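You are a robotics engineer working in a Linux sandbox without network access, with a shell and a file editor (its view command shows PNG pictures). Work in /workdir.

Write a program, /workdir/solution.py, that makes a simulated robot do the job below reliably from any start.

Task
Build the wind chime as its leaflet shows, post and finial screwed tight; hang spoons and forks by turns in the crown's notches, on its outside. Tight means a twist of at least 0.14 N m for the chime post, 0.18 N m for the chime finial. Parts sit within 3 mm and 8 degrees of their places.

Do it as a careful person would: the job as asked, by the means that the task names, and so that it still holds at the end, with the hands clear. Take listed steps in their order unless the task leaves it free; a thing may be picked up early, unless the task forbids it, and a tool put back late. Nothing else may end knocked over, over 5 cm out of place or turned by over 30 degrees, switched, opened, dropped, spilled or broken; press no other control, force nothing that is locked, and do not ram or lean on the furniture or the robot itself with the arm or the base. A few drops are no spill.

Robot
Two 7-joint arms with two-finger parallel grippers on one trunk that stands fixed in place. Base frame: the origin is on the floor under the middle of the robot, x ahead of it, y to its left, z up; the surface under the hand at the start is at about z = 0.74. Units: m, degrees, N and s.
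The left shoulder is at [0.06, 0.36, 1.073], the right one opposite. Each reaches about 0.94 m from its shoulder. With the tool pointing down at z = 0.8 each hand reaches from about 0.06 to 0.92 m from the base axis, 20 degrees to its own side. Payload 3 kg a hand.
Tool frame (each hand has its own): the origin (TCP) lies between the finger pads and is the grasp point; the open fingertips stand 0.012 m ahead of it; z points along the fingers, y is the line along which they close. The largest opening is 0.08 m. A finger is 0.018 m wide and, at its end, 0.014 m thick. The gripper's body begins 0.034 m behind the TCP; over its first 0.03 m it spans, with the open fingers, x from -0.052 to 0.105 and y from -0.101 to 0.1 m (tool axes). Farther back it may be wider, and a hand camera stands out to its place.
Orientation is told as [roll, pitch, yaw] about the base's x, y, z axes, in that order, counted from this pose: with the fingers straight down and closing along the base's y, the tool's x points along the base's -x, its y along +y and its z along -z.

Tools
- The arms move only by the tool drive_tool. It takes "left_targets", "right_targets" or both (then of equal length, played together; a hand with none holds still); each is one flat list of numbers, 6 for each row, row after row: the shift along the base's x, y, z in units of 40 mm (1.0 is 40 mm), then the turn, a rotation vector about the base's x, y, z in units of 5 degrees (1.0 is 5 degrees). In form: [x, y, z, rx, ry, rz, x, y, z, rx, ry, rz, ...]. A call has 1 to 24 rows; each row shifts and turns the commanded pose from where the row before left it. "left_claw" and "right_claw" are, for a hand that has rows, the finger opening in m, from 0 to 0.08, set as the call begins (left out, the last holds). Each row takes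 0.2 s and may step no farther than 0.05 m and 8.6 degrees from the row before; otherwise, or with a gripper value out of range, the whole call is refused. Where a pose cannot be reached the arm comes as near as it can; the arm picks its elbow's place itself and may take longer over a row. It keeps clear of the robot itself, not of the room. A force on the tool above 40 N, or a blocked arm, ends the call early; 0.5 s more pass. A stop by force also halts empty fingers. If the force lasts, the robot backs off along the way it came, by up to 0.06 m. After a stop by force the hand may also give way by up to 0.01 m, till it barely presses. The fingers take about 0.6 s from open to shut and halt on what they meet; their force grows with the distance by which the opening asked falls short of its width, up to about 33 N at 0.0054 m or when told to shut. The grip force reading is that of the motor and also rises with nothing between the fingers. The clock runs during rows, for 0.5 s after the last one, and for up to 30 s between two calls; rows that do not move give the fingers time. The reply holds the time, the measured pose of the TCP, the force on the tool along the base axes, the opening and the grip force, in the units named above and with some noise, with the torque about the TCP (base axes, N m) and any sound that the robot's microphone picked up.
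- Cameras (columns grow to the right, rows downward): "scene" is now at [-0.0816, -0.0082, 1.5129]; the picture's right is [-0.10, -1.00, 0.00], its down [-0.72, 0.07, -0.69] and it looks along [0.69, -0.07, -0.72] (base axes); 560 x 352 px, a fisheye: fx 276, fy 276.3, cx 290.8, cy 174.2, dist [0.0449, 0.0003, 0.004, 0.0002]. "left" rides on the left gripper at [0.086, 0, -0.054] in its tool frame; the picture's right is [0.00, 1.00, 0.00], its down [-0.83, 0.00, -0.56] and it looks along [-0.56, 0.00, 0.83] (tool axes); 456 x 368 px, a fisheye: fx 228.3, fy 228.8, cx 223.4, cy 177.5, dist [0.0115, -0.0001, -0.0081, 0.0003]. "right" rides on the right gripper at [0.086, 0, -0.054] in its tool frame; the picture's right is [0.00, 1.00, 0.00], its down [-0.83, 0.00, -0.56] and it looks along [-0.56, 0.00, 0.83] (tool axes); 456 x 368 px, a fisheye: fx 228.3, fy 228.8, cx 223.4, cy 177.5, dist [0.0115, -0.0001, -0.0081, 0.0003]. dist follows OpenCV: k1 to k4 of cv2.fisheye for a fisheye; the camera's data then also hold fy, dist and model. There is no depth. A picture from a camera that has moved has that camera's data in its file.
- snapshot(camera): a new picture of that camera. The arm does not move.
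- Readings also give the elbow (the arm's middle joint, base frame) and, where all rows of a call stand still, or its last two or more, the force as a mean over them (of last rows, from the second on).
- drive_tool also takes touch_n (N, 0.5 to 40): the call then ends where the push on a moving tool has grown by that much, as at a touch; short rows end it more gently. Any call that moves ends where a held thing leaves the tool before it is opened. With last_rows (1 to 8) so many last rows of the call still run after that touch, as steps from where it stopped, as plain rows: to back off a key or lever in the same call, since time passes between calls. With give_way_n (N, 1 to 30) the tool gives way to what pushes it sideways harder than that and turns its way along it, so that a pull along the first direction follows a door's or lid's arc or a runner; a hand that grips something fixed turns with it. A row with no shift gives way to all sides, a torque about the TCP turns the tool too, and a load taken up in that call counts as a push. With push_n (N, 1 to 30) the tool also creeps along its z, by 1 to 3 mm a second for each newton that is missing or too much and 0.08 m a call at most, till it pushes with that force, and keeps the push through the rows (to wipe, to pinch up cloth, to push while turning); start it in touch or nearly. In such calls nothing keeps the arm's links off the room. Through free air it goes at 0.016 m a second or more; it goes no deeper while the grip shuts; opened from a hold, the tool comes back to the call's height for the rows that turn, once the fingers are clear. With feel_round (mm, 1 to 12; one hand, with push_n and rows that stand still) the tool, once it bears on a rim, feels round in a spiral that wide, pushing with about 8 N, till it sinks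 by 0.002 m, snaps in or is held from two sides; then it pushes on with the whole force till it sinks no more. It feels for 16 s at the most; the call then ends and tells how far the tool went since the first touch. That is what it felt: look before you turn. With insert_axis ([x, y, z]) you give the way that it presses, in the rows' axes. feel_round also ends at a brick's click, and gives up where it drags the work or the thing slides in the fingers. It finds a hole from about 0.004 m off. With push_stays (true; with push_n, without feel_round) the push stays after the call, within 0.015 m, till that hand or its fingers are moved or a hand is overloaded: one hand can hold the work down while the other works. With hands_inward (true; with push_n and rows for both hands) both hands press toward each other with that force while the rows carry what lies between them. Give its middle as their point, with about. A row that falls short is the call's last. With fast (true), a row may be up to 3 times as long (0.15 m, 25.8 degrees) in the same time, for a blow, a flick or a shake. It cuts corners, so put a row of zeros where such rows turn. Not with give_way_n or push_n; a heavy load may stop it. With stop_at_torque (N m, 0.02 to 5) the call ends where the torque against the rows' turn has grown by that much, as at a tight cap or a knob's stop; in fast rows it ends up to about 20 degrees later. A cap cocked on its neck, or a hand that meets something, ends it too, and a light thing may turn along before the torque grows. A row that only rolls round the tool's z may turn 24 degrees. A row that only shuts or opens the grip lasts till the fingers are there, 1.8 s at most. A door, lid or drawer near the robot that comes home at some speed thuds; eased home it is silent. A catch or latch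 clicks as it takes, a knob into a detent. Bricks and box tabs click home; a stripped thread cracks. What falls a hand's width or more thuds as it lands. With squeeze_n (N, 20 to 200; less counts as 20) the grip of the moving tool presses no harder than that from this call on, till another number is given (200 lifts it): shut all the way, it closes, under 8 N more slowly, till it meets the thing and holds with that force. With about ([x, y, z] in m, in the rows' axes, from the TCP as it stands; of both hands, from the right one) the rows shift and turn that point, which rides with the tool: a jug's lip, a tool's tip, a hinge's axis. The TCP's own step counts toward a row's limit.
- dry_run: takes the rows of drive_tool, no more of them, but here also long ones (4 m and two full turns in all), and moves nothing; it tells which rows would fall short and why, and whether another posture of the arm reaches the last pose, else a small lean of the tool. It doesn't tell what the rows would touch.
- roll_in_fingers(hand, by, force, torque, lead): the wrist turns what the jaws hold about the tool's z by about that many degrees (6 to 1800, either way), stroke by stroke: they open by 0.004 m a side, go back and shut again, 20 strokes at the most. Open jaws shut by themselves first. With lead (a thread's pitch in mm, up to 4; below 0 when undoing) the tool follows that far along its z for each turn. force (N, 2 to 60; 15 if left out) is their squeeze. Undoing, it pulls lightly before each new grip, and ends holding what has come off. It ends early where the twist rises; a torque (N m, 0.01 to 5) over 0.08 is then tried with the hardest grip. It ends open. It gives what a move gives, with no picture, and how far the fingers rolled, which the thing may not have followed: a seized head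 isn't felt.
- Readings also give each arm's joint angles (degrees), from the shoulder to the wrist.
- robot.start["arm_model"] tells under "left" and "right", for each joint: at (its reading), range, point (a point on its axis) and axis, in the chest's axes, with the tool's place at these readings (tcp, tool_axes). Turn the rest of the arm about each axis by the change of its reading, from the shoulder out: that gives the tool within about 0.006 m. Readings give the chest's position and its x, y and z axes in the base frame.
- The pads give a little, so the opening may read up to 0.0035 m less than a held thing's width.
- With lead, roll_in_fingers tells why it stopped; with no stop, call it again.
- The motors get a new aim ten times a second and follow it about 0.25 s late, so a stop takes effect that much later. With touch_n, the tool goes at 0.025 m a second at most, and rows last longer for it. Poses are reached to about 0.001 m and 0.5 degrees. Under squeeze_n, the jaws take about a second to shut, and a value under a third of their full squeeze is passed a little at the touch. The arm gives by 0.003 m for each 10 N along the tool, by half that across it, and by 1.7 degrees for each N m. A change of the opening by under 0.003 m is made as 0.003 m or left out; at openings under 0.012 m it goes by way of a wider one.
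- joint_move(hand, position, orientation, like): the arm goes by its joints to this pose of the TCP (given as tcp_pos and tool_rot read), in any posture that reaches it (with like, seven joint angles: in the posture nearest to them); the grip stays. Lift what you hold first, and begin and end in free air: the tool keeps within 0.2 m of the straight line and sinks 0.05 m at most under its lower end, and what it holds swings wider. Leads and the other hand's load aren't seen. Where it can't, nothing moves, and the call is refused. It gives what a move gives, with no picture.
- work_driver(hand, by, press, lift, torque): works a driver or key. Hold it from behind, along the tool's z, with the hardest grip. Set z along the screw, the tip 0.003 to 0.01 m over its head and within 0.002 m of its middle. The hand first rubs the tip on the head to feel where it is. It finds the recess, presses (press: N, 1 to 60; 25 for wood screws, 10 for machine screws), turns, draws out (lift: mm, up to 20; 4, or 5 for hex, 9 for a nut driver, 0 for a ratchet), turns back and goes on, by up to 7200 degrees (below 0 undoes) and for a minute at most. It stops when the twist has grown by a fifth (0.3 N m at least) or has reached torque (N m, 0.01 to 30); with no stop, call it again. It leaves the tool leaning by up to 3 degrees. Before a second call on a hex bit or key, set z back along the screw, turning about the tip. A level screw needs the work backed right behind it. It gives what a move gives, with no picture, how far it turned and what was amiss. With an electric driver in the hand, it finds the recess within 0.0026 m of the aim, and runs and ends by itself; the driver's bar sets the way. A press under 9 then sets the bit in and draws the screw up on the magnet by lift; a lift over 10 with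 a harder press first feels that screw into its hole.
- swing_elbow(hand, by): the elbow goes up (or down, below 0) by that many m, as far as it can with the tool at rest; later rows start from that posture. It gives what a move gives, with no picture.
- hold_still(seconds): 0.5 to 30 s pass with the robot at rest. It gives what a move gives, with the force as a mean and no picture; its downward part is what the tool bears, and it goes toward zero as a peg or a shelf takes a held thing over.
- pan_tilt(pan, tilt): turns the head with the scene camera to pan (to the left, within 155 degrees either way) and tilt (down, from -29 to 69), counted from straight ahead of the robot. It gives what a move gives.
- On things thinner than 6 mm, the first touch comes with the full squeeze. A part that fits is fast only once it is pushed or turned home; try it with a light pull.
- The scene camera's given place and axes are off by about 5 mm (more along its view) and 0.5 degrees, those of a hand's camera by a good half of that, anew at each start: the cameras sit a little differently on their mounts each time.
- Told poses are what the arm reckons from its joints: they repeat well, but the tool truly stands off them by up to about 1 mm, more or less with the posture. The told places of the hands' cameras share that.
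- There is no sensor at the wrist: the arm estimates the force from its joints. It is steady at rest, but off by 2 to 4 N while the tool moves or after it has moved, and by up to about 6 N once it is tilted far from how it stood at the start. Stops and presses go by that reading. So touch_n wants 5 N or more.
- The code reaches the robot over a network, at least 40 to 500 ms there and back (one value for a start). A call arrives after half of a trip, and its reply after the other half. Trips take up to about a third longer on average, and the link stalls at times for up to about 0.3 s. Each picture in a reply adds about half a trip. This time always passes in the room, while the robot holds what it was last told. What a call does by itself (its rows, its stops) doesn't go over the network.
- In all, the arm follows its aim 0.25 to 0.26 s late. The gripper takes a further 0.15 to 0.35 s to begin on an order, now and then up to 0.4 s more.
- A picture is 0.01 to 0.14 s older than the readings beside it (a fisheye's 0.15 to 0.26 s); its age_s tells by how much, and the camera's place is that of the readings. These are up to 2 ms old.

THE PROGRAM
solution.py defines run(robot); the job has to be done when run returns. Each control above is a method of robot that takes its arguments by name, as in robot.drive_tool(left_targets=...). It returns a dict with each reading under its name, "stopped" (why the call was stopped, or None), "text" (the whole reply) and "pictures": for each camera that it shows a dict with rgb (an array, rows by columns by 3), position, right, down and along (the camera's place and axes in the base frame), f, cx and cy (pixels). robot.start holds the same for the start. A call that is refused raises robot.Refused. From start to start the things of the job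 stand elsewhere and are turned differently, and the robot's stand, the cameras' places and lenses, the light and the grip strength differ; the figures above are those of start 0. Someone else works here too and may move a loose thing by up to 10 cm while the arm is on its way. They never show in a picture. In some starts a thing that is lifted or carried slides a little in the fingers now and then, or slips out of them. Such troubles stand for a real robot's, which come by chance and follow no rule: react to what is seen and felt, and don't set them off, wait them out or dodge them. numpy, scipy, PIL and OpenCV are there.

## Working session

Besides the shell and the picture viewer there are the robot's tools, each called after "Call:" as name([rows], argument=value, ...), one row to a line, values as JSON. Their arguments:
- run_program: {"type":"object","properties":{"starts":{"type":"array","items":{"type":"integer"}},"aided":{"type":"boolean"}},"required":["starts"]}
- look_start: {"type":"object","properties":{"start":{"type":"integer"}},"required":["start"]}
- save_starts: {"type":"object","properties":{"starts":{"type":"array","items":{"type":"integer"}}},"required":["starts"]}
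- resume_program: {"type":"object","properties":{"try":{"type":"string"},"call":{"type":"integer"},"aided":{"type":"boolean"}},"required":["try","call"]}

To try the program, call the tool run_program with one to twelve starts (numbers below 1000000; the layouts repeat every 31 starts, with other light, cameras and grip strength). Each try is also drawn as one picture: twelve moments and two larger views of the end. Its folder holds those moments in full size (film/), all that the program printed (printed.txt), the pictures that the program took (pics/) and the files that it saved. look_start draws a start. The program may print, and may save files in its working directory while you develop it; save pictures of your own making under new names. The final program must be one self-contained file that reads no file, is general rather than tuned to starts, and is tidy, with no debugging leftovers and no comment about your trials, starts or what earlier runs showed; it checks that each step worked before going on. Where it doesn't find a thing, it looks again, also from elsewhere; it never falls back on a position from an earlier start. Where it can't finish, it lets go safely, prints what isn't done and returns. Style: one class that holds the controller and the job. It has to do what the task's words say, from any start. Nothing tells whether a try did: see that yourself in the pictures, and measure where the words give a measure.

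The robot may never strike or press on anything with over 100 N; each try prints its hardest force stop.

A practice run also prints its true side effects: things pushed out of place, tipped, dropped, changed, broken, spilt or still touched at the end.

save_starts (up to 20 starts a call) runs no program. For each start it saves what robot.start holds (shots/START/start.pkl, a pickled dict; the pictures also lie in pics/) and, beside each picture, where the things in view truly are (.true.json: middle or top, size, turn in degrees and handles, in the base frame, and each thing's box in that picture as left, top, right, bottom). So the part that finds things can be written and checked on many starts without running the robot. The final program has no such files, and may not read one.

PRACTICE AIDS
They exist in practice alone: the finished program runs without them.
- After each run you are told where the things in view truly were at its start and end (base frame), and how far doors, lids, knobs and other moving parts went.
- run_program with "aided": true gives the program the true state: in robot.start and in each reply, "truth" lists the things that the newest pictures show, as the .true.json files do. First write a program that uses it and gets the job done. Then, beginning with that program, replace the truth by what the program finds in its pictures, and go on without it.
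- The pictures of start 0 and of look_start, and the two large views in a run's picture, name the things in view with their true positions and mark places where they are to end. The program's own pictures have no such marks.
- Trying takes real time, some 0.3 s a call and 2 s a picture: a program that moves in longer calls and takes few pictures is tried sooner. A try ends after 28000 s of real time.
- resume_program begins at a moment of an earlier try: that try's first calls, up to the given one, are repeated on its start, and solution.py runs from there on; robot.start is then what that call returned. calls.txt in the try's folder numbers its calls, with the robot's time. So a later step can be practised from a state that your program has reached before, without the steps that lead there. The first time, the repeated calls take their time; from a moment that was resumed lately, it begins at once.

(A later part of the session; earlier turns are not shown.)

```bash
cd /workdir; cat src/e_robot.py
```

```text
# ---------------------------------------------------------------- the controller

SIDE = {"left": 1, "right": -1}
SURVEY = {"left": [(0.50, 0.33, 1.02, 0, 0), (0.50, 0.10, 1.0, 0, 0), (0.62, 0.2, 1.04, 0, -25)],
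          "right": [(0.48, -0.2, 1.0, 0, 0), (0.64, -0.36, 1.04, 0, -25), (0.48, -0.42, 1.0, 0, 0)]}
WORK_AREA = (0.48, -0.6), (0.97, 0.55)
HOMES = {"board": ((0.55, -0.1), (0.95, 0.5)), "rack": ((0.55, -0.6), (0.95, -0.1))}
# What each hand has to find, what it first takes its bearings from, and its turned views as (yaw, y).
LOOKOUT = {"left": (["board", "crown", "foot", "tube", "disc", "bead 1", "bead 2", "post", "dome", "finial"],
                    ["board", "crown", "foot", "tube"], [(-60, 0.34), (60, 0.05)]),
           "right": (["rack"], ["foot", "rack"], [(60, -0.4), (-60, -0.12)])}


class WindChime:
    def __init__(self, robot):
        self.robot = robot
        self.reading = robot.start
        self.shoulder, self.mount, self.cloth, self.views = {}, {}, {}, {}
        for hand in SIDE:
            picture, (tcp, tool) = robot.start["pictures"][hand], self.pose(hand)
            axes = np.array([picture[key] for key in ("right", "down", "along")]) @ tool
            self.mount[hand] = [(picture["position"] - tcp) @ tool, Rotation.from_matrix(axes).as_matrix()]
            self.shoulder[hand] = np.add(robot.start["chest position"], robot.start["arm_model"][hand]["point"][1])
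        self.things = {}  # by name, in the base frame
        self.held = {}  # by hand, in the tool frame
        self.built = []  # the names of what sits on the foot
        self.racked = list(SLOTS)  # the names of what hangs in the rack
        self.fallen = []  # the hands and names of what has slipped and is yet to be found
        self.vacated = []  # places and radii where the first pictures show things that may be moved
        self.studied = []  # the hands whose cameras are closely calibrated

    # ------------------------------------------------------------ moving

    def pose(self, hand):
        tool = Rotation.from_euler("xyz", self.reading[hand + "_tool_rot"], degrees=True).as_matrix()
        return np.array(self.reading[hand + "_tcp_pos"]), tool @ FINGERS_DOWN

    def outward(self, hand, place):
        return bearing(place - self.shoulder[hand])

    def attitude(self, hand):
        """The hand's yaw, counted on as far as its wrist is wound, and its lean."""
        tcp, tool = self.pose(hand)
        wound = self.outward(hand, tcp) + SIDE[hand] * self.reading[hand + "_joint angles"][6]
        yaw = wound + wrap(bearing(tool[:, 1]) - 90 - wound)
        return np.array([yaw, np.degrees(np.arctan2(tool[:, 2] @ heading(yaw), -tool[2, 2]))])

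    def width(self, hand):
        return self.reading[hand + "_width"]

    def drive(self, hand, rows, width=None, **options):
        """Plays rows of shifts (m) and turns (degrees); tells whether they ran to their end."""
        rows = np.array(rows) / [0.04, 0.04, 0.04, 5, 5, 5]
        if width is not None:
            options[hand + "_claw"] = width
        for first in range(0, len(rows), 24):
            options[hand + "_targets"] = rows[first:first + 24].ravel().tolist()
            self.reading = self.robot.drive_tool(**options)
            if hand in self.held and not self.holds(hand, self.held[hand]["kind"]):
                self.fallen.append((hand, self.let_go(hand)))
                raise RuntimeError(f"the {self.fallen[-1][1]} slipped out of the fingers")
            if self.reading["stopped"]:
                return False
        return True

    def shift(self, hand, by, pace=0.01, **options):
        count = int(np.linalg.norm(by) / pace) + 1
        return self.drive(hand, [[*np.divide(by, count), 0, 0, 0]] * count + [[0] * 6], **options)

    def move(self, hand, place, attitude=None, point=np.zeros(3), pace=0.04, spin=7.0, **options):
        """Takes a point of the tool straight to a place while the hand turns to a yaw and lean."""
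        (tcp, tool), first = self.pose(hand), self.attitude(hand)
        last = first if attitude is None else np.array(attitude, float)
        slant, start = rotation_vector(tool @ stance(*first).T), tcp + tool @ point
        degrees = np.linalg.norm(last - first) + np.linalg.norm(slant)
        count = int(max(np.linalg.norm(place - start) / pace, degrees / spin)) + 1
        rows = []
        for share in np.linspace(0, 1, count + 1)[1:]:
            next_tool = turn(slant, 1 - share) @ stance(*(first + share * (last - first)))
            next_tcp = start + share * (place - start) - next_tool @ point
            rows.append([*(next_tcp - tcp), *rotation_vector(next_tool @ tool.T)])
            tcp, tool = next_tcp, next_tool
        return self.drive(hand, rows + [[0] * 6], **options)

    def settle(self, hand, place, attitude=None, point=np.zeros(3), **options):
        """Like move, and then takes out what the arm fell short."""
        arrived = self.move(hand, place, attitude, point, **options)
        for _ in range(4):
            tcp, tool = self.pose(hand)
            miss = place - tcp - tool @ point
            if not arrived or np.hypot(np.linalg.norm(miss[:2]), miss[2] / 2) < 0.3 * MM:
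                break
            arrived = self.shift(hand, 0.8 * miss)
        return arrived and np.linalg.norm(miss) < 2 * MM

    def fingers(self, hand, width):
        self.drive(hand, [[0] * 6] * 5, width)

    def rest(self, hand, seconds=1.0):
        """Waits; gives the force and torque on the tool."""
        self.reading = self.robot.hold_still(seconds=seconds)
        return np.array(self.reading[hand + "_wrist_force"]), np.array(self.reading[hand + "_ft_torque"])

    # ------------------------------------------------------------ keeping clear

    def reaches(self, hand, place, tool):
        flange = place - 0.207 * tool[:, 2] - self.shoulder[hand]
        along = flange @ tool[:, 2]
        return np.hypot(np.sqrt(flange @ flange - along ** 2) - 0.088, along) < 0.703

    def floor(self, points):
        """The height of the board or the table under points."""
        on_board = inside(self.things["board"], points) > -0.001 if "board" in self.things else 0
        return TABLE + 0.008 * on_board

    def obstacles(self, ignore=()):
        clouds = [surface(thing) - 0.003 * UP * (name == "board")
                  for name, thing in self.things.items() if name not in ignore]
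        return np.vstack(clouds + [np.zeros((1, 3))])

    def boxes(self, hand, width):
        boxes = hand_boxes(width)
        if hand in self.held:
            points = surface(self.held[hand])
            boxes = np.vstack([boxes, [np.stack([points.min(0), points.max(0)], 1)]])
        return boxes

    def room(self, boxes, tcp, tool, points):
        ends = corners(boxes, tcp, tool)
        return gap(boxes, tcp, tool, points) if (ends[:, 2] > self.floor(ends) + 0.0005).all() else 0.0

    def best_grip(self, hand, places, boxes, options, ignore=()):
        """Of the (yaw, lean) options, the one with most room at the places and above them.

        Gives it with a small shift of the grasp point that keeps the fingers off the floor and off edges.
        """
        points, best = self.obstacles(ignore), (-1, None)
        for (yaw, lean), back in itertools.product(options, (0, 0.003, -0.003)):
            tool, wound = stance(yaw, lean), yaw - self.outward(hand, places[0])
            ends = corners(boxes, places[0] - back * heading(yaw), tool)
            rise = max((self.floor(ends) + 0.0015 - ends[:, 2]).max(), 0)
            offset = rise * UP - back * heading(yaw)
            cost = 1e-5 * abs(wound) + 1e-4 * abs(lean) + abs(back) + rise
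            if rise > 0.009 or not -115 < -SIDE[hand] * wound < 205 or 0.014 - cost < best[0]:
                continue
            if all(self.reaches(hand, place + h * UP, tool) for place in places for h in (0, 0.08)):
                room = min(self.room(boxes, place + offset + h * UP, tool, points)
                           for place in places for h in (0, 0.02, 0.05, 0.09, 0.14))
                if room > 0.003 and min(room, 0.014) - cost > best[0]:
                    best = min(room, 0.014) - cost, ((yaw, lean), offset)
        return best[1]

    def all_round(self, hand, place, leans):
        return [(self.outward(hand, place) + SIDE[hand] * a, lean) for a in range(-190, 101, 10) for lean in leans]

    def ceiling(self, hand, way):
        """How high the hand gets over a waypoint (place and attitude); 0 if it is out of reach."""
        return next((z for z in np.arange(1.35, 0.75, -0.01)
                     if self.reaches(hand, at_height(way, z), stance(*way[3:]))), 0)

    def route(self, hand, place, attitude, width):
        """Waypoints that lead from above the hand to above a pose, over or round all things."""
        tcp = self.pose(hand)[0]
        first, last = np.r_[tcp, self.attitude(hand)], np.r_[place, attitude]
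        boxes, points = self.boxes(hand, max(self.width(hand), width or 0)), self.obstacles()
        across = np.r_[heading(bearing(place - tcp) + 90), 0, 0]
        detours = [[first + share * (last - first) + aside * across]
                   for aside in (0, 0.1, -0.1, 0.2, -0.2) for share in (0.5, 0.85, 0.15)]
        for margin, via in itertools.product((0.015, 0.004), [[]] + detours):
            ways = np.array([first, *via, last])
            lowest, highest = ways[:, 2].copy(), np.array([self.ceiling(hand, way) for way in ways])
            if not highest[1:-1].all():
                continue
            for level in np.arange(lowest.max(), max(highest.max(), lowest.max()) + 0.01, 0.015):
                ways[:, 2] = np.maximum(np.minimum(level, highest), lowest)
                path = (way for a, b in zip(ways, ways[1:])
                        for way in np.linspace(a, b, int(np.abs((b - a) / (0.02, 0.02, 0.02, 8, 8)).max()) + 2))
                if all(self.room(boxes, way[:3], stance(*way[3:]), points) > margin for way in path):
                    return list(ways)
        raise RuntimeError(f"the {hand} hand finds no free way")

    def travel(self, hand, place, attitude, width=None):
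        """Goes to a pose over and round all things; tells whether it got there."""
        for way in self.route(hand, place, attitude, width) + [np.r_[place, attitude]]:
            due = np.abs(way - np.r_[self.pose(hand)[0], self.attitude(hand)]) > [0.002, 0.002, 0.002, 1, 1]
            if due.any() and not self.move(hand, way[:3], way[3:], width=width):
                return False
        return np.linalg.norm(self.pose(hand)[0] - place) < 0.005

    def hover(self, hand, place, attitude, width=None):
        """Goes as near to a pose as it is free and within reach."""
        boxes, points, tool = self.boxes(hand, width or self.width(hand)), self.obstacles(), stance(*attitude)
        place = np.array(place, float)
        for _ in range(100):
            if not self.reaches(hand, place, tool):
                place -= 0.01 * heading(self.outward(hand, place))
            elif self.room(boxes, place, tool, points) < 0.015:
                place += 0.01 * UP
            else:
                break
        return self.travel(hand, place, attitude, width)

    def park(self, hand):
        self.travel(hand, np.array([0.42, 0.45 * SIDE[hand], 1.05]), (0, 0))

    # ------------------------------------------------------------ seeing

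    def look(self, hand):
        picture = self.robot.snapshot(camera=hand)["pictures"][hand]
        return make_view(picture, *self.pose(hand), self.width(hand), self.mount[hand], self.cloth.get(hand))

    def overview(self, hand):
        views = []
        for x, y, z, yaw, lean in SURVEY[hand]:
            self.hover(hand, (x, y, z), (yaw, lean))
            views.append(self.look(hand))
        self.cloth.setdefault(hand, np.median([view["cloth"] for view in views], axis=0))
        return views

    def note(self, name, thing):
        """Keeps a thing's place, and with it that of whatever stands on it."""
        if name == "foot":
            for other in self.built:
                self.things[other]["place"] = self.things[other]["place"] + thing["place"] - self.things[name]["place"]
        if name == "rack":
            for other in self.racked:
                place = thing["place"] + thing["axes"] @ SLOTS[other]
                self.things[other] = dict(new_thing(other.split()[0], place), axes=thing["axes"])
        self.things[name] = thing

    def identify(self, views, name, low, high):
        """Looks for a thing between two corners, where no other is known; tells whether it is there."""
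        kind, best = name.split()[0], (0.55, None)
        finder = plate_candidates if kind in ("board", "rack") else round_candidates
        others = [thing for other, thing in self.things.items()
                  if other != name and other not in self.built and thing["kind"] in GRIPS and "profile" in thing["shape"]]
        for place, yaw, score in finder(views, SHAPES[kind], low, high, 5):
            if any(apart(place, thing["place"]) < thing["shape"]["profile"][:, 0].max() + 0.008 for thing in others):
                continue
            if finder is round_candidates:
                place = at_height(place, self.floor(place))
            for guess in guesses(kind, place, yaw):
                thing = (finial_pose(views, guess, place[2], True) if kind == "finial"
                         else refit(views, guess, 6, 1.5, *looseness(kind), reaches=(5, 4, 3, 2, 2)))
                merit = thing["support"] + 0.5 * score
                print("   cand", name, place.round(3), round(float(score), 2), round(thing["support"], 2), thing["axes"][:, 2].round(2))  # DEV
                if merit > best[0]:
                    best = merit, thing
        if best[1]:
            self.note(name, best[1])
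        return best[1] is not None

    def search(self, hand, name):
        """Finds a thing anew: first round where it was, then all over the table."""
        if name in self.racked:
            name = "rack"
        if name in self.things:
            middle, views = self.things[name]["place"], []
            yaw = self.outward(hand, middle)
            for aside in (-0.06, 0.06):
                self.hover(hand, at_height(middle, 1.0) - 0.06 * heading(yaw) + aside * heading(yaw + 90), (yaw, 0))
                views.append(self.look(hand))
            if self.identify(views, name, middle[:2] - 0.14, middle[:2] + 0.14):
                return
        for eye in sorted(SIDE, key=lambda other: other != hand):
            if eye != hand:
                self.park(hand)
            found = self.identify(self.overview(eye), name, *WORK_AREA)
            if eye != hand:
                self.park(eye)
            if found:
                return
        raise RuntimeError(f"the {name} is not to be found")

    def study_finial(self):
        """Sees from three sides, close by, how the finial rests, unless that is known."""
        for _ in range(3):
            thing, views = self.things["finial"], []
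            if "views" in thing:
                return
            middle = point_of(thing, KNURL)
            for wound in (-130, -40, 50):
                yaw = self.outward("left", middle) + wound
                self.hover("left", middle + 0.045 * UP + 0.02 * heading(yaw), (yaw, 0), 0.08)
                views.append(self.look("left"))
            floors = np.unique(self.floor(middle + np.array([0.006 * heading(a) for a in range(0, 360, 45)])))
            thing = max((dict(finial_pose(views, thing, floor, True), views=views, floor=floor) for floor in floors),
                        key=lambda other: other["support"])
            print("  finial", thing["place"], round(bearing(thing["axes"][:, 2])), round(np.degrees(np.arccos(thing["axes"][2, 2]))), thing["floor"], round(thing["support"], 2))  # DEV
            if thing["support"] > 0.5:
                self.things["finial"] = thing
            else:
                self.search("left", "finial")

    def follow(self, views, thing, reaches):
        """Fits a loose thing anew as the hand comes nearer; its support tells whether it is still there."""
        if "views" in thing:
            there = overlap([colour_window(views[-1], "brass", point_of(thing, KNURL))], thing) ** 2
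            return dict(finial_pose(thing["views"] + views, thing, thing["floor"], False), support=there)
        thing = refit(views, thing, 3, 0.7, *looseness(thing["kind"]), reaches=reaches)
        points = surface(thing)
        return dict(thing, place=thing["place"] + max(np.min(self.floor(points)) - points[:, 2].min(), 0) * UP)

    def calibrate(self, hand, views, names):
        """Finds how the hand's camera truly sits, from things seen with the hand turned variously."""
        names, mount = [name for name in names if name in self.things], list(self.mount[hand])
        things = [dict(self.things[name]) for name in names]
        for name, thing in zip(names, things):
            thing["place"] = at_height(thing["place"], TABLE if name == "rack" else self.floor(thing["place"]))
            thing["slack"] = np.array([0.006, 0.006, 0.0003, 0, 0, looseness(name)[1]])
        fit(views, things, (6, 5, 4, 3, 3, 2, 2, 1.5), mount)
        print("mount", hand, (mount[0] * 1000).round(2), [round(t["support"], 2) for t in things], things[0]["place"])  # DEV
        if max((thing["support"] for thing in things), default=0) < 0.5:
            return False
        self.mount[hand] = mount
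        for name, thing in zip(names, things):
            self.note(name, thing)
        return True

    def survey(self):
        """Finds all things of the job."""
        for hand in SIDE:
            self.move(hand, at_height(self.pose(hand)[0], 1.08), width=0.08)
        self.park("right")
        for hand, (names, marks, extra) in LOOKOUT.items():
            views = self.views[hand] = self.overview(hand)
            for name in marks:
                if name not in self.things:
                    self.identify(views, name, *HOMES.get(name, WORK_AREA))
            for yaw, y in extra:
                self.hover(hand, (0.66, y, 1.04), (yaw, 0))
                views.append(self.look(hand))
            self.calibrate(hand, views, marks[hand == "left":])
            for name in names:
                if name not in self.things or name == "board":
                    if not self.identify(views, name, *HOMES.get(name, WORK_AREA)):
                        self.search(hand, name)
            self.park(hand)
        self.vacated = [(self.things["foot"]["place"], 0.078), (self.things["finial"]["place"], 0.04)]
```

```bash
cd /workdir; cat src/f_job.py
```

```text
    # ------------------------------------------------------------ taking hold and letting go

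    def in_hand(self, hand):
        """The held thing in the base frame."""
        (tcp, tool), thing = self.pose(hand), self.held[hand]
        return dict(thing, place=tcp + tool @ thing["place"], axes=tool @ thing["axes"])

    def note_held(self, hand, thing):
        """Keeps how a thing lies in the hand; the fingers have centred it."""
        tcp, tool = self.pose(hand)
        held = dict(thing, place=(thing["place"] - tcp) @ tool, axes=tool.T @ thing["axes"])
        held["axes"] = turn(np.cross(held["axes"][:, 2], (0, 1, 0)), -np.degrees(held["axes"][1, 2])) @ held["axes"]
        held["place"] = (grasp_point(thing) - tcp) @ tool * (1, 0, 1) - grasp_point(held) + held["place"]
        self.held[hand] = held

    def holds(self, hand, kind):
        return abs(self.width(hand) + 0.001 - GRIPS[kind][1] * MM) < 0.0035

    def let_go(self, hand):
        """Counts the held thing among the others again; gives its name."""
        thing = self.in_hand(hand)
        thing.pop("views", None)
        del self.held[hand]
        self.things[thing["name"]] = thing
        return thing["name"]

    def release(self, hand):
        self.let_go(hand)
        self.fingers(hand, self.width(hand) + 0.014)

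    def close_in(self, hand, name, plan):
        """Brings the open fingers round a thing, watching it; tells whether they got there."""
        if name == "finial":
            self.study_finial()
        thing, views = self.things[name], []
        grip = plan(thing)
        if grip is None:
            return False
        self.hover(hand, grasp_point(thing) + 0.075 * UP, grip[0], 0.08)
        for rise, reaches in ((0.03, (6, 5, 4, 3, 2, 2)), (0, (4, 3, 2, 2, 1.5)), (None, (2, 1.5, 1.5))):
            views.append(self.look(hand))
            thing = self.follow(views, thing, reaches)
            print("  close", name, thing["place"].round(4), thing["axes"][:, 2].round(3), round(thing["support"], 2))  # DEV
            if thing["support"] < 0.35:
                break
            self.note(name, thing)
            place = grasp_point(thing) + grip[1]
            if rise is None:
                return self.settle(hand, place, pace=0.002)
            options = dict(pace=0.005, touch_n=7) if rise == 0 else {}
            if not self.move(hand, place + rise * UP, grip[0], width=opening_for(thing), **options):
                break
        self.shift(hand, 0.04 * UP)
        return False

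    def grasp(self, hand, name, plan):
        """Shuts the fingers on a thing; `plan` gives the grip for the thing as it was last seen."""
        for _ in range(3):
            if self.close_in(hand, name, plan):
                self.fingers(hand, 0)
                if self.holds(hand, self.things[name]["kind"]):
                    self.note_held(hand, dict(self.things.pop(name), name=name, lean=self.attitude(hand)[1]))
                    return
                self.fingers(hand, opening_for(self.things[name]))
                self.shift(hand, 0.04 * UP)
            self.search(hand, name)
        raise RuntimeError(f"the {name} could not be grasped")

    def check_held(self, hand):
        """Sees whether the held thing has slid in the fingers."""
        before = self.in_hand(hand)
        spin = looseness(before["kind"])[1] * stands(before)
        thing = refit([self.look(hand)], before, 2, 0.3, 1.5, spin, reaches=(3, 2, 2, 1.5, 1.5))
        old = self.held[hand]  # DEV
        print("  held", (old["place"] * 1000).round(2), ((thing["place"] - self.pose(hand)[0]) @ self.pose(hand)[1] * 1000).round(2), old["axes"][:, 2].round(3), (thing["axes"][:, 2] @ self.pose(hand)[1]).round(3), round(thing["support"], 2))  # DEV
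        if before["kind"] not in ("bead", "finial"):
            self.note_held(hand, thing)

    def free_ground(self):
        """A grid on the table, and how far from each place the bare cloth reaches."""
        grid = ground_grid((0.42, -0.4), (0.96, 0.6), GRID) + TABLE * UP
        cloth, seen = colour_plan(self.views["left"] + self.views["right"], "cloth", grid)
        free = ndimage.binary_fill_holes(ndimage.median_filter(cloth > 0.3 * seen, 3))
        for place, radius in self.vacated:
            free |= np.linalg.norm(grid - place, axis=-1) < radius
        free &= (inside(self.things["board"], grid) < 0) & (inside(self.things["rack"], grid) < 0)
        return grid, ndimage.distance_transform_edt(np.pad(free, 1))[1:-1, 1:-1] * GRID

    def put_down(self, chime):
        """Sets the part in the left hand on a free patch away from the chime, fit to be taken up again."""
        held, lean = self.held["left"], self.upright(0)[1]
        if abs(lean) > 30:
            lean = wrap(lean + 90, 180)
        grid, cloth = self.free_ground()
        spots = grid[::3, ::3].reshape(-1, 3)
        free = np.min([np.maximum(cloth[::3, ::3].ravel(), inside(self.things["board"], spots)),
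                       spatial.cKDTree(self.obstacles(["board"])[:, :2]).query(spots[:, :2])[0],
                       np.linalg.norm(spots - chime, axis=1) / 2 - 0.06,
                       0.8 - np.linalg.norm((spots - self.shoulder["left"])[:, :2], axis=1)], axis=0)
        lowest = (surface(held) @ stance(0, lean).T)[:, 2].min()
        loose = [name for name in ("post", *STACK) if name not in self.built]
        for spot in spots[np.argsort(-free)[:120:3]]:
            place, options = at_height(spot, self.floor(spot) - lowest + 0.002), []
            for attitude in self.all_round("left", place, [lean])[::2]:
                tool = stance(*attitude)
                laid = dict(held, place=place + tool @ held["place"], axes=tool @ held["axes"])
                options += [attitude] * bool(stands(laid) or self.part_grip(laid, loose))
            grip = self.best_grip("left", [place], self.boxes("left", opening_for(held)), options)
            if grip:
                self.hover("left", place + 0.03 * UP, grip[0])
                self.move("left", place - 0.002 * UP, grip[0], pace=0.003, touch_n=5)
                self.release("left")
                self.shift("left", 0.04 * UP)
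                return
        raise RuntimeError(f"there is no room to set down the {held['name']}")

    def part_grip(self, thing, ignore, leans=(0,)):
        """A grip of the left hand in which a standing or lying part can be held upright."""
        options = self.all_round("left", thing["place"], leans)
        if not stands(thing):
            options = [(bearing(thing["axes"][:, 2]) + 360 * k, -46) for k in (-1, 0, 1) if thing["axes"][2, 2] > -0.17]
        return self.best_grip("left", [grasp_point(thing)], hand_boxes(opening_for(thing)), options, ignore)

    def aside_grip(self, thing, ignore):
        """A grip of the left hand in which a part can be set down again, standing or lying level."""
        options = self.all_round("left", thing["place"], (0, 10, 20))
        if not stands(thing):
            droop = -np.degrees(np.arcsin(thing["axes"][2, 2]))
            options = [(bearing(thing["axes"][:, 2]) + 180 * k, lean) for k in range(-2, 3)
                       for lean in range(-36, 25, 6) if -40 < lean + droop * (-1) ** k < 18]
        return self.best_grip("left", [grasp_point(thing)], hand_boxes(opening_for(thing)), options, ignore)

    def make_room(self, name, plan, chime):
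        """Lays aside another part if that is in the way of a grip; tells whether the grip can be had."""
        if name == "finial":
            self.study_finial()
        thing = self.things[name]
        if plan(thing, [name]):
            return True
        for other in reversed(STACK):
            if other not in self.built and plan(thing, [name, other]):
                self.lay_aside(other, chime)
                return True
        return False

    def lay_aside(self, name, chime):
        self.grasp("left", name, lambda thing: self.aside_grip(thing, [name]))
        self.shift("left", 0.03 * UP)
        self.put_down(chime)

    # ------------------------------------------------------------ the foot

    def spot_margins(self):
        """Places on the table, and by what margin the foot could be pulled to each and built on there."""
        (grid, free), rack = self.free_ground(), self.things["rack"]
        free = free - 0.07
        way = np.linspace(self.things["foot"]["place"], grid, 12)[2:]
        way = ndimage.map_coordinates(free, np.moveaxis((way - grid[0, 0])[..., :2] / GRID, -1, 0), order=1).min(0)
        left, right = (np.linalg.norm((grid - self.shoulder[hand])[..., :2], axis=-1) for hand in SIDE)
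        beside_rack = np.linalg.norm(grid - rack["place"] - rack["axes"] @ (-0.04, 0.195, 0), axis=-1)
        margins = [2 * free, 6 * way, 0.775 - left, 0.69 - right, (beside_rack - 0.08) / 2, (-inside(rack, grid) - 0.09) / 2]
        return grid.reshape(-1, 3), np.min(margins, axis=0).ravel()

    def slide_foot(self, spot):
        """Pulls the foot by its stud toward a spot, if it can be with a finger behind the stud."""
        def plan(foot):
            start = grasp_point(foot)
            way = (at_height(spot, start[2]) - start) * (1 if across else min(1, 0.05 / apart(spot, start)))
            options = self.all_round(hand, start, (0, 10, 20, 26))
            options = [o for o in options if not across or abs(wrap(o[0] - bearing(way) - 90, 180)) < 16]
            return self.best_grip(hand, np.linspace(start, start + way, 4), hand_boxes(opening_for(foot)), options, ["foot"])

        for across, hand in itertools.product((True, False), ("right", "left")):
            if plan(self.things["foot"]):
                self.grasp(hand, "foot", plan)
                way = at_height(spot - self.in_hand(hand)["place"], 0)
                self.shift(hand, way * (1 if across else min(1, 0.05 / np.linalg.norm(way))), pace=0.012)
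                self.release(hand)
                self.shift(hand, 0.07 * UP, pace=0.03)
                self.confirm_chime(hand, 8)
                self.park(hand)
                return
        raise RuntimeError("the foot's stud is out of reach")

    def confirm_chime(self, hand, slack=2):
        """Looks whether the foot is where it was, and finds it if not; tells whether it was."""
        foot = dict(self.things["foot"], behind=[self.things[name] for name in self.built if name in STACK])
        foot = refit([self.look(hand)], foot, slack, 0.1, reaches=(slack + 3, slack + 1, 4, 3, 2, 2))
        print("  chime", foot["place"], round(foot["support"], 2))  # DEV
        if foot["support"] < 0.4:
            self.search(hand, "foot")
        elif slack > 2:
            self.note("foot", dict(foot, behind=[]))
        return foot["support"] >= 0.4

    def study_foot(self, hand):
        """Calibrates a hand's camera closely on the foot; tells whether the foot was in its place."""
        foot, views = self.things["foot"]["place"], []
        for wound, lean, back in ((-70, 0, 0), (0, 0, 0), (70, 0, 0), (0, 30, 0.05)):
            yaw = self.outward(hand, foot) + wound
            self.hover(hand, foot + 0.085 * UP - back * heading(yaw), (yaw, lean), 0.08)
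            views.append(self.look(hand))
        done = self.calibrate(hand, views, ["foot"])
        if not done:
            self.search(hand, "foot")
        self.park(hand)
        return done

    def clear_way(self, spot):
        """Lays aside what is in the foot's way to a spot, and the finial if it would lie under the chime."""
        way = np.linspace(self.things["foot"]["place"], spot, 12)[:, :2]
        for name in STACK:
            points = surface(self.things[name])[:, None, :2]
            crowded = name == "finial" and apart(self.things[name]["place"], spot) < 0.18
            if crowded or np.linalg.norm(points - way, axis=-1).min() < 0.074:
                if self.make_room(name, self.aside_grip, spot):
                    self.lay_aside(name, spot)
                self.park("left")

    def place_foot(self):
        """Brings the foot to where both hands can work all round it."""
        for _ in range(10):
            foot = self.things["foot"]["place"]
            spots, merit = self.spot_margins()
            spot = spots[merit.argmax()]
            print("spot", spot, merit.max().round(3), apart(spot, self.shoulder["right"]))  # DEV
            if merit[np.linalg.norm(spots - foot, axis=1).argmin()] < min(merit.max() - 0.012, 0.01):
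                self.clear_way(spot)
                self.slide_foot(spot)
                continue
            self.studied += [hand for hand in ("right", "left") if hand not in self.studied and self.study_foot(hand)]
            if len(self.studied) == 2 and apart(foot, self.things["foot"]["place"]) < 0.01:
                return self.clear_way(self.things["foot"]["place"])
        raise RuntimeError("the foot does not stay where it can be built on")

    # ------------------------------------------------------------ threading

    def take_part(self, name, height):
        """Lifts a part with the left hand so that it can be held upright at a height over the foot."""
        foot = self.things["foot"]["place"]
        over = foot + (height + 0.025 + GRIPS[name.split()[0]][0] * MM) * UP
        yaw = self.outward("left", over)
        leans = [lean for lean in (0, 8, 16, 24, 28) if self.reaches("left", over, stance(yaw, lean))]

        def plan(thing, ignore=(name,)):
            return self.part_grip(thing, ignore, leans)

        if "left" not in self.held:
            for _ in range(3):
                if self.make_room(name, plan, foot):
                    break
                self.make_room(name, self.aside_grip, foot)
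                self.lay_aside(name, foot)
            self.grasp("left", name, plan)
            base = self.in_hand("left")["place"]
            self.shift("left", 0.03 * UP)
            if name in ("post", "tube"):
                self.things.setdefault("peg of the " + name, new_thing("peg", base))
        self.check_held("left")
        return yaw - 45 * (self.upright(yaw)[1] > 35)

    def upright(self, yaw):
        """The attitude at which the part in the left hand stands upright."""
        axis = self.held["left"]["axes"][:, 2]
        return yaw, np.degrees(np.arctan2(-axis[0], -axis[2]))

    def sight_tip(self, yaw, height, length):
        """Looks at the stud or the post's tip from two sides, with the next part in the hand."""
        attitude = self.upright(yaw)
        for _ in range(3):
            foot, views = self.things["foot"], []
            shape = dict(profile=lathe((3.9, (height - length) / MM), (3.9, height / MM))) if length else foot["shape"]
            base = stance(*attitude) @ self.held["left"]["place"]
            for aside in (0.055, -0.055):
                self.hover("left", point_of(foot, height + 0.025) - base + aside * heading(yaw + 90), attitude)
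                views.append(self.look("left"))
            tip = refit(views, dict(foot, shape=shape), 3, 0.7, reaches=(5, 4, 3, 2, 1.5, 1.5))
            print("  tip", tip["place"].round(4), round(tip["support"], 2))  # DEV
            if tip["support"] > 0.35:
                self.note("foot", dict(foot, place=at_height(tip["place"], foot["place"][2])))
                self.check_held("left")
                return point_of(tip, height)
            self.search("left", "foot")
        raise RuntimeError("the chime is not to be seen")

    def peck(self, tip, attitude, first, last, step):
        """Lowers the held part's bore from one depth on the tip to another, trying places round about."""
        base, axes = self.held["left"]["place"], turn(UP, attitude[0])
        for x, y in PECKS:
            aim = tip + axes @ (x * step, y * step, -first)
            self.settle("left", aim, attitude if (x, y) == (0, 0) and first < 0 else None, base, pace=0.006)
            self.shift("left", (first - last) * UP, pace=0.001, touch_n=5)
            reached = self.in_hand("left")["place"]
            print("  peck", first, x, y, ((reached - tip) @ axes * 1000).round(1), self.reading["left_wrist_force"], bool(self.reading["stopped"]))  # DEV
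            if tip[2] - reached[2] > first + 0.0065:
                return at_height(reached, tip[2])
            self.shift("left", (aim[2] - reached[2]) * UP)
        self.shift("left", 0.03 * UP)
        raise RuntimeError(f"the {self.held['left']['name']} does not go on")

    def thread(self, name, height, length):
        """Puts a part's bore over the stud or the post's tip; gives the tip and the hand's attitude."""
        yaw = self.take_part(name, height)
        if name == "crown":
            notch = bearing(stance(*self.upright(yaw)) @ self.held["left"]["axes"][:, 0])
            yaw += wrap(self.first_notch() - notch, 45)
        tip = self.sight_tip(yaw, height, length)
        attitude = self.upright(yaw)
        self.move("left", tip + 0.02 * UP, attitude, self.held["left"]["place"], pace=0.02)
        return self.peck(tip, attitude, -0.003, 0.006, 0.0007), attitude

    def build_in(self, name, height):
        self.things[name] = dict(self.things[name], place=point_of(self.things["foot"], height))
        if name not in self.built:
            self.built.append(name)

    def stack_part(self, name):
        """Slides a part down the post to its seat."""
        seat = STACK[name] * MM
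        tip, attitude = self.thread(name, POST_TOP, min(POST_TOP - seat, 0.06))
        self.peck(tip, attitude, 0.007, 0.017, 0.0005)
        drop = self.in_hand("left")["place"][2] - (tip[2] - POST_TOP + seat) - 0.002
        way = min(drop, self.pose("left")[0][2] - tip[2] + 0.028)
        self.shift("left", -way * UP, pace=0.004, touch_n=8)
        if drop - way > 0.06:
            self.lower_aslant(name, seat + TABLE + 0.025, attitude[0] - 75)
        else:
            self.release("left")
            self.shift("left", (tip[2] + 0.03 - self.pose("left")[0][2]) * UP)
        foot, yaw = self.things["foot"], self.outward("left", tip)
        self.things[name] = new_thing(name.split()[0], point_of(foot, seat), bearing(self.things[name]["axes"][:, 0]))
        self.hover("left", tip + 0.02 * UP - 0.05 * heading(yaw), (yaw, 0), 0.08)
        part = refit([self.look("left")], self.things[name], 0.5, 3, 0, 3 * looseness(name)[1], (5, 4, 3, 2, 2))
        print("  seat", name, ((part["place"] - self.things[name]["place"]) * 1000).round(1), round(part["support"], 2))  # DEV
        self.things[name] = part
        self.build_in(name, seat)

    def lower_aslant(self, name, lowest, yaw):
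        """Tips the hand aside of the post, round the part in its fingers, and takes that down."""
        hand, attitude = "left", (yaw, 58)
        part = self.in_hand(hand)
        tcp, tool = self.pose(hand)
        pivot = point_of(part, min(part["shape"]["profile"][:, 1].max() - 0.004, (tcp - part["place"])[2]))
        self.let_go(hand)
        self.move(hand, pivot, attitude, (pivot - tcp) @ tool, spin=3)
        tcp, boxes = self.pose(hand)[0], hand_boxes(0.04)
        points, way = self.obstacles(["post", name]), 0
        while way < part["place"][2] - lowest and self.room(boxes, tcp - way * UP, stance(*attitude), points) > 0.008:
            way += 0.005
        self.shift(hand, -way * UP, pace=0.005, touch_n=8)
        self.fingers(hand, 0.04)
        self.shift(hand, 0.03 * UP - 0.07 * heading(yaw), pace=0.02)

    # ------------------------------------------------------------ screwing

    def screw_down(self, height, degrees, **options):
        """Rolls what stands on the chime's axis at a height down its thread."""
        foot = self.things["foot"]
        attitude = self.outward("left", foot["place"]), 0
        self.move("left", point_of(foot, height + 0.045), attitude, width=0.045)
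        self.settle("left", point_of(foot, height), attitude, pace=0.005, touch_n=7)
        self.reading = self.robot.roll_in_fingers(hand="left", by=degrees, lead=1.25, **options)

    def fit_post(self):
        """Stands the post on the stud and screws it down."""
        self.thread("post", STUD_TOP, 0)
        self.release("left")
        self.shift("left", 0.04 * UP)
        self.build_in("post", POST_BASE)
        self.screw_down(POST_TOP - 0.012, 1440, force=15)
        self.shift("left", 0.05 * UP)

    def tighten_post(self):
        """Turns the post by its thick socket, from the side."""
        hand, lean, point = "left", -72, np.array([0, 0, 0.004])
        socket = point_of(self.things["foot"], 0.053)
        boxes, points = hand_boxes(0.04), self.obstacles(["foot", "post"])

        def room(first):
            return min(self.room(boxes, socket + out * (heading(yaw) + 0.3 * UP), stance(yaw, lean), points)
                       for yaw in (first, first - 20, first - 40) for out in (0, 0.03, 0.07))

        first = max(self.outward(hand, socket) - np.arange(105, 170, 8), key=lambda yaw: min(room(yaw), 0.015))
        last = first - 40
        self.hover(hand, socket + 0.11 * heading(first) + 0.3 * UP, (first, 0), 0.04)
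        self.move(hand, socket + 0.09 * heading(first) + 0.15 * UP, (first, lean))
        self.move(hand, socket + 0.06 * heading(first) + 0.02 * UP, (first, lean))
        self.confirm_chime(hand)
        for _ in range(2):
            self.settle(hand, socket, (first, lean), point, pace=0.005, touch_n=7)
            self.look(hand)  # DEV
            self.fingers(hand, 0)
            self.move(hand, socket, (last, lean), point, spin=2)
            before = self.rest(hand)
            self.fingers(hand, 0.04)
            after = self.rest(hand)
            print("twist", before, after)  # DEV
            if before[1][2] - after[1][2] > 0.17:
                break
        self.move(hand, socket + 0.07 * heading(last) + 0.03 * UP, (last, lean))
        self.move(hand, socket + 0.1 * heading(last) + 0.2 * UP, (last, lean))
        self.move(hand, socket + 0.11 * heading(first) + 0.3 * UP, (first, 0))

    def fit_finial(self):
        """Sets the finial on the post and screws it tight."""
        seat = STACK["finial"] * MM
        tip, attitude = self.thread("finial", POST_TOP, 0.012)
        self.shift("left", -0.004 * UP, pace=0.001, touch_n=5)
        print("  sunk", (tip - self.in_hand("left")["place"]) * 1000)  # DEV
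        self.release("left")
        self.shift("left", -0.05 * self.pose("left")[1][:, 2])
        self.look("left")  # DEV
        self.things["finial"]["axes"] = np.eye(3)
        self.build_in("finial", seat)
        self.screw_down(seat + 0.02, 1800, force=15, torque=0.2)
        self.look("left")  # DEV
        self.shift("left", 0.05 * UP)
        self.park("left")

    # ------------------------------------------------------------ hanging the cutlery

    def first_notch(self):
        """The right hand's yaw from which on its wrist can serve eight notches."""
        return self.outward("right", self.things["foot"]["place"]) - 112.5

    def hung_at(self, kind, notch):
        """A spoon or fork as it hangs in the notch that lies toward a bearing from the crown's middle."""
        crown = self.things["crown"]
        notch += wrap(bearing(crown["axes"][:, 0]) - notch, 45)
        return new_thing(kind, crown["place"] + 0.0745 * heading(notch) + 0.0357 * UP, notch + 180)

    def unhook(self, name):
        """Takes a spoon or fork off its rail."""
        def plan(thing):
            options = [(bearing(thing["axes"][:, 0]), lean) for lean in (0, 4, 8, 12, 18, 24)]
            return self.best_grip("right", [grasp_point(thing)], hand_boxes(opening_for(thing)), options, [name])

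        self.grasp("right", name, plan)
        self.shift("right", 0.016 * UP, pace=0.004)
        self.racked.remove(name)
        self.shift("right", -0.018 * heading(self.attitude("right")[0]), pace=0.005)
        self.shift("right", 0.04 * UP, pace=0.02)

    def hang(self, name, yaw):
        """Hooks a spoon or fork into the notch at which the hand has about this yaw."""
        hand, kind = "right", name.split()[0]
        if hand not in self.held:
            self.unhook(name)
        views, inward = [], np.sign(wrap(yaw - self.outward(hand, self.things["foot"]["place"])))
        for out, rise, aside in ((0.028, 0.025, 0.03 * inward), (0.021, 0.021, 0)):
            goal, lean = self.hung_at(kind, yaw + 180), self.held[hand]["lean"]
            yaw += wrap(bearing(goal["axes"][:, 0]) - yaw)
            place = goal["place"] - stance(yaw, lean) @ self.held[hand]["place"] + goal["axes"] @ (-out, aside, rise)
            if views:
                self.move(hand, place, (yaw, lean), pace=0.015)
            else:
                self.hover(hand, place, (yaw, lean))
            views.append(self.look(hand))
            self.things["crown"] = refit(views, self.things["crown"], 2, 1, 0.3, 4, (6, 5, 4, 3, 2, 1.5))
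            print("  crown", self.things["crown"]["place"], round(bearing(self.things["crown"]["axes"][:, 0]), 1), round(self.things["crown"]["support"], 2))  # DEV
        self.check_held(hand)
        goal, top = self.hung_at(kind, yaw + 180), self.held[hand]["place"]
        yaw += wrap(bearing(goal["axes"][:, 0]) - yaw)
        hook = top + self.held[hand]["axes"] @ (0, 0, -0.03)
        self.settle(hand, point_of(goal, -0.03) + 0.019 * UP, (yaw, lean), hook, pace=0.005)
        self.look(hand)  # DEV
        self.shift(hand, -0.0195 * UP, pace=0.002, touch_n=5)
        print("  hook", (self.in_hand(hand)["place"] - goal["place"]) @ goal["axes"] * 1000)  # DEV
        self.release(hand)
        self.shift(hand, 0.03 * UP - 0.01 * heading(yaw))
        hung = refit([self.look(hand)], goal, 1.5, 1.5, 3, 3)
        print("  hung", (hung["place"] - goal["place"]) @ goal["axes"] * 1000, hung["axes"][:, 2], round(hung["support"], 2))  # DEV
        self.things[name] = goal
        self.built.append(name)

    def hang_cutlery(self):
        """Spoons go into every other notch, then forks between them."""
        first = self.first_notch()
        first += wrap(bearing(self.things["crown"]["axes"][:, 0]) - first, 45)
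        for name, notch in zip(SLOTS, (1, 3, 5, 7, 0, 2, 4, 6)):
            self.attempt(self.hang, name, first + 45 * notch)
        self.park("right")

    # ------------------------------------------------------------ the whole job

    def recover(self):
        """After a mishap: lifts the hands, sets down a part that is still held, and looks for what fell."""
        for hand in SIDE:
            if self.pose(hand)[0][2] < 1.03:
                self.shift(hand, 0.03 * UP, pace=0.005, touch_n=8)
        if "left" in self.held and self.held["left"]["kind"] not in ("post", "tube"):
            self.put_down(self.things["foot"]["place"])
        while self.fallen:
            hand, name = self.fallen.pop()
            self.things[name]["place"][2] = TABLE
            self.search(hand, name)

    def attempt(self, step, *arguments):
        for tries_left in (3, 2, 1, 0):
            try:
                self.recover() if tries_left < 3 else None
                return step(*arguments)
            except (RuntimeError, self.robot.Refused) as trouble:
                print("Trouble:", trouble)
                if not tries_left:
                    raise

    def run(self):
        self.survey()
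        self.attempt(self.place_foot)
        self.attempt(self.fit_post)
        self.tighten_post()
        for name in list(STACK)[:-1]:
            self.attempt(self.stack_part, name)
        self.attempt(self.fit_finial)
        self.hang_cutlery()


def run(robot):
    WindChime(robot).run()
```

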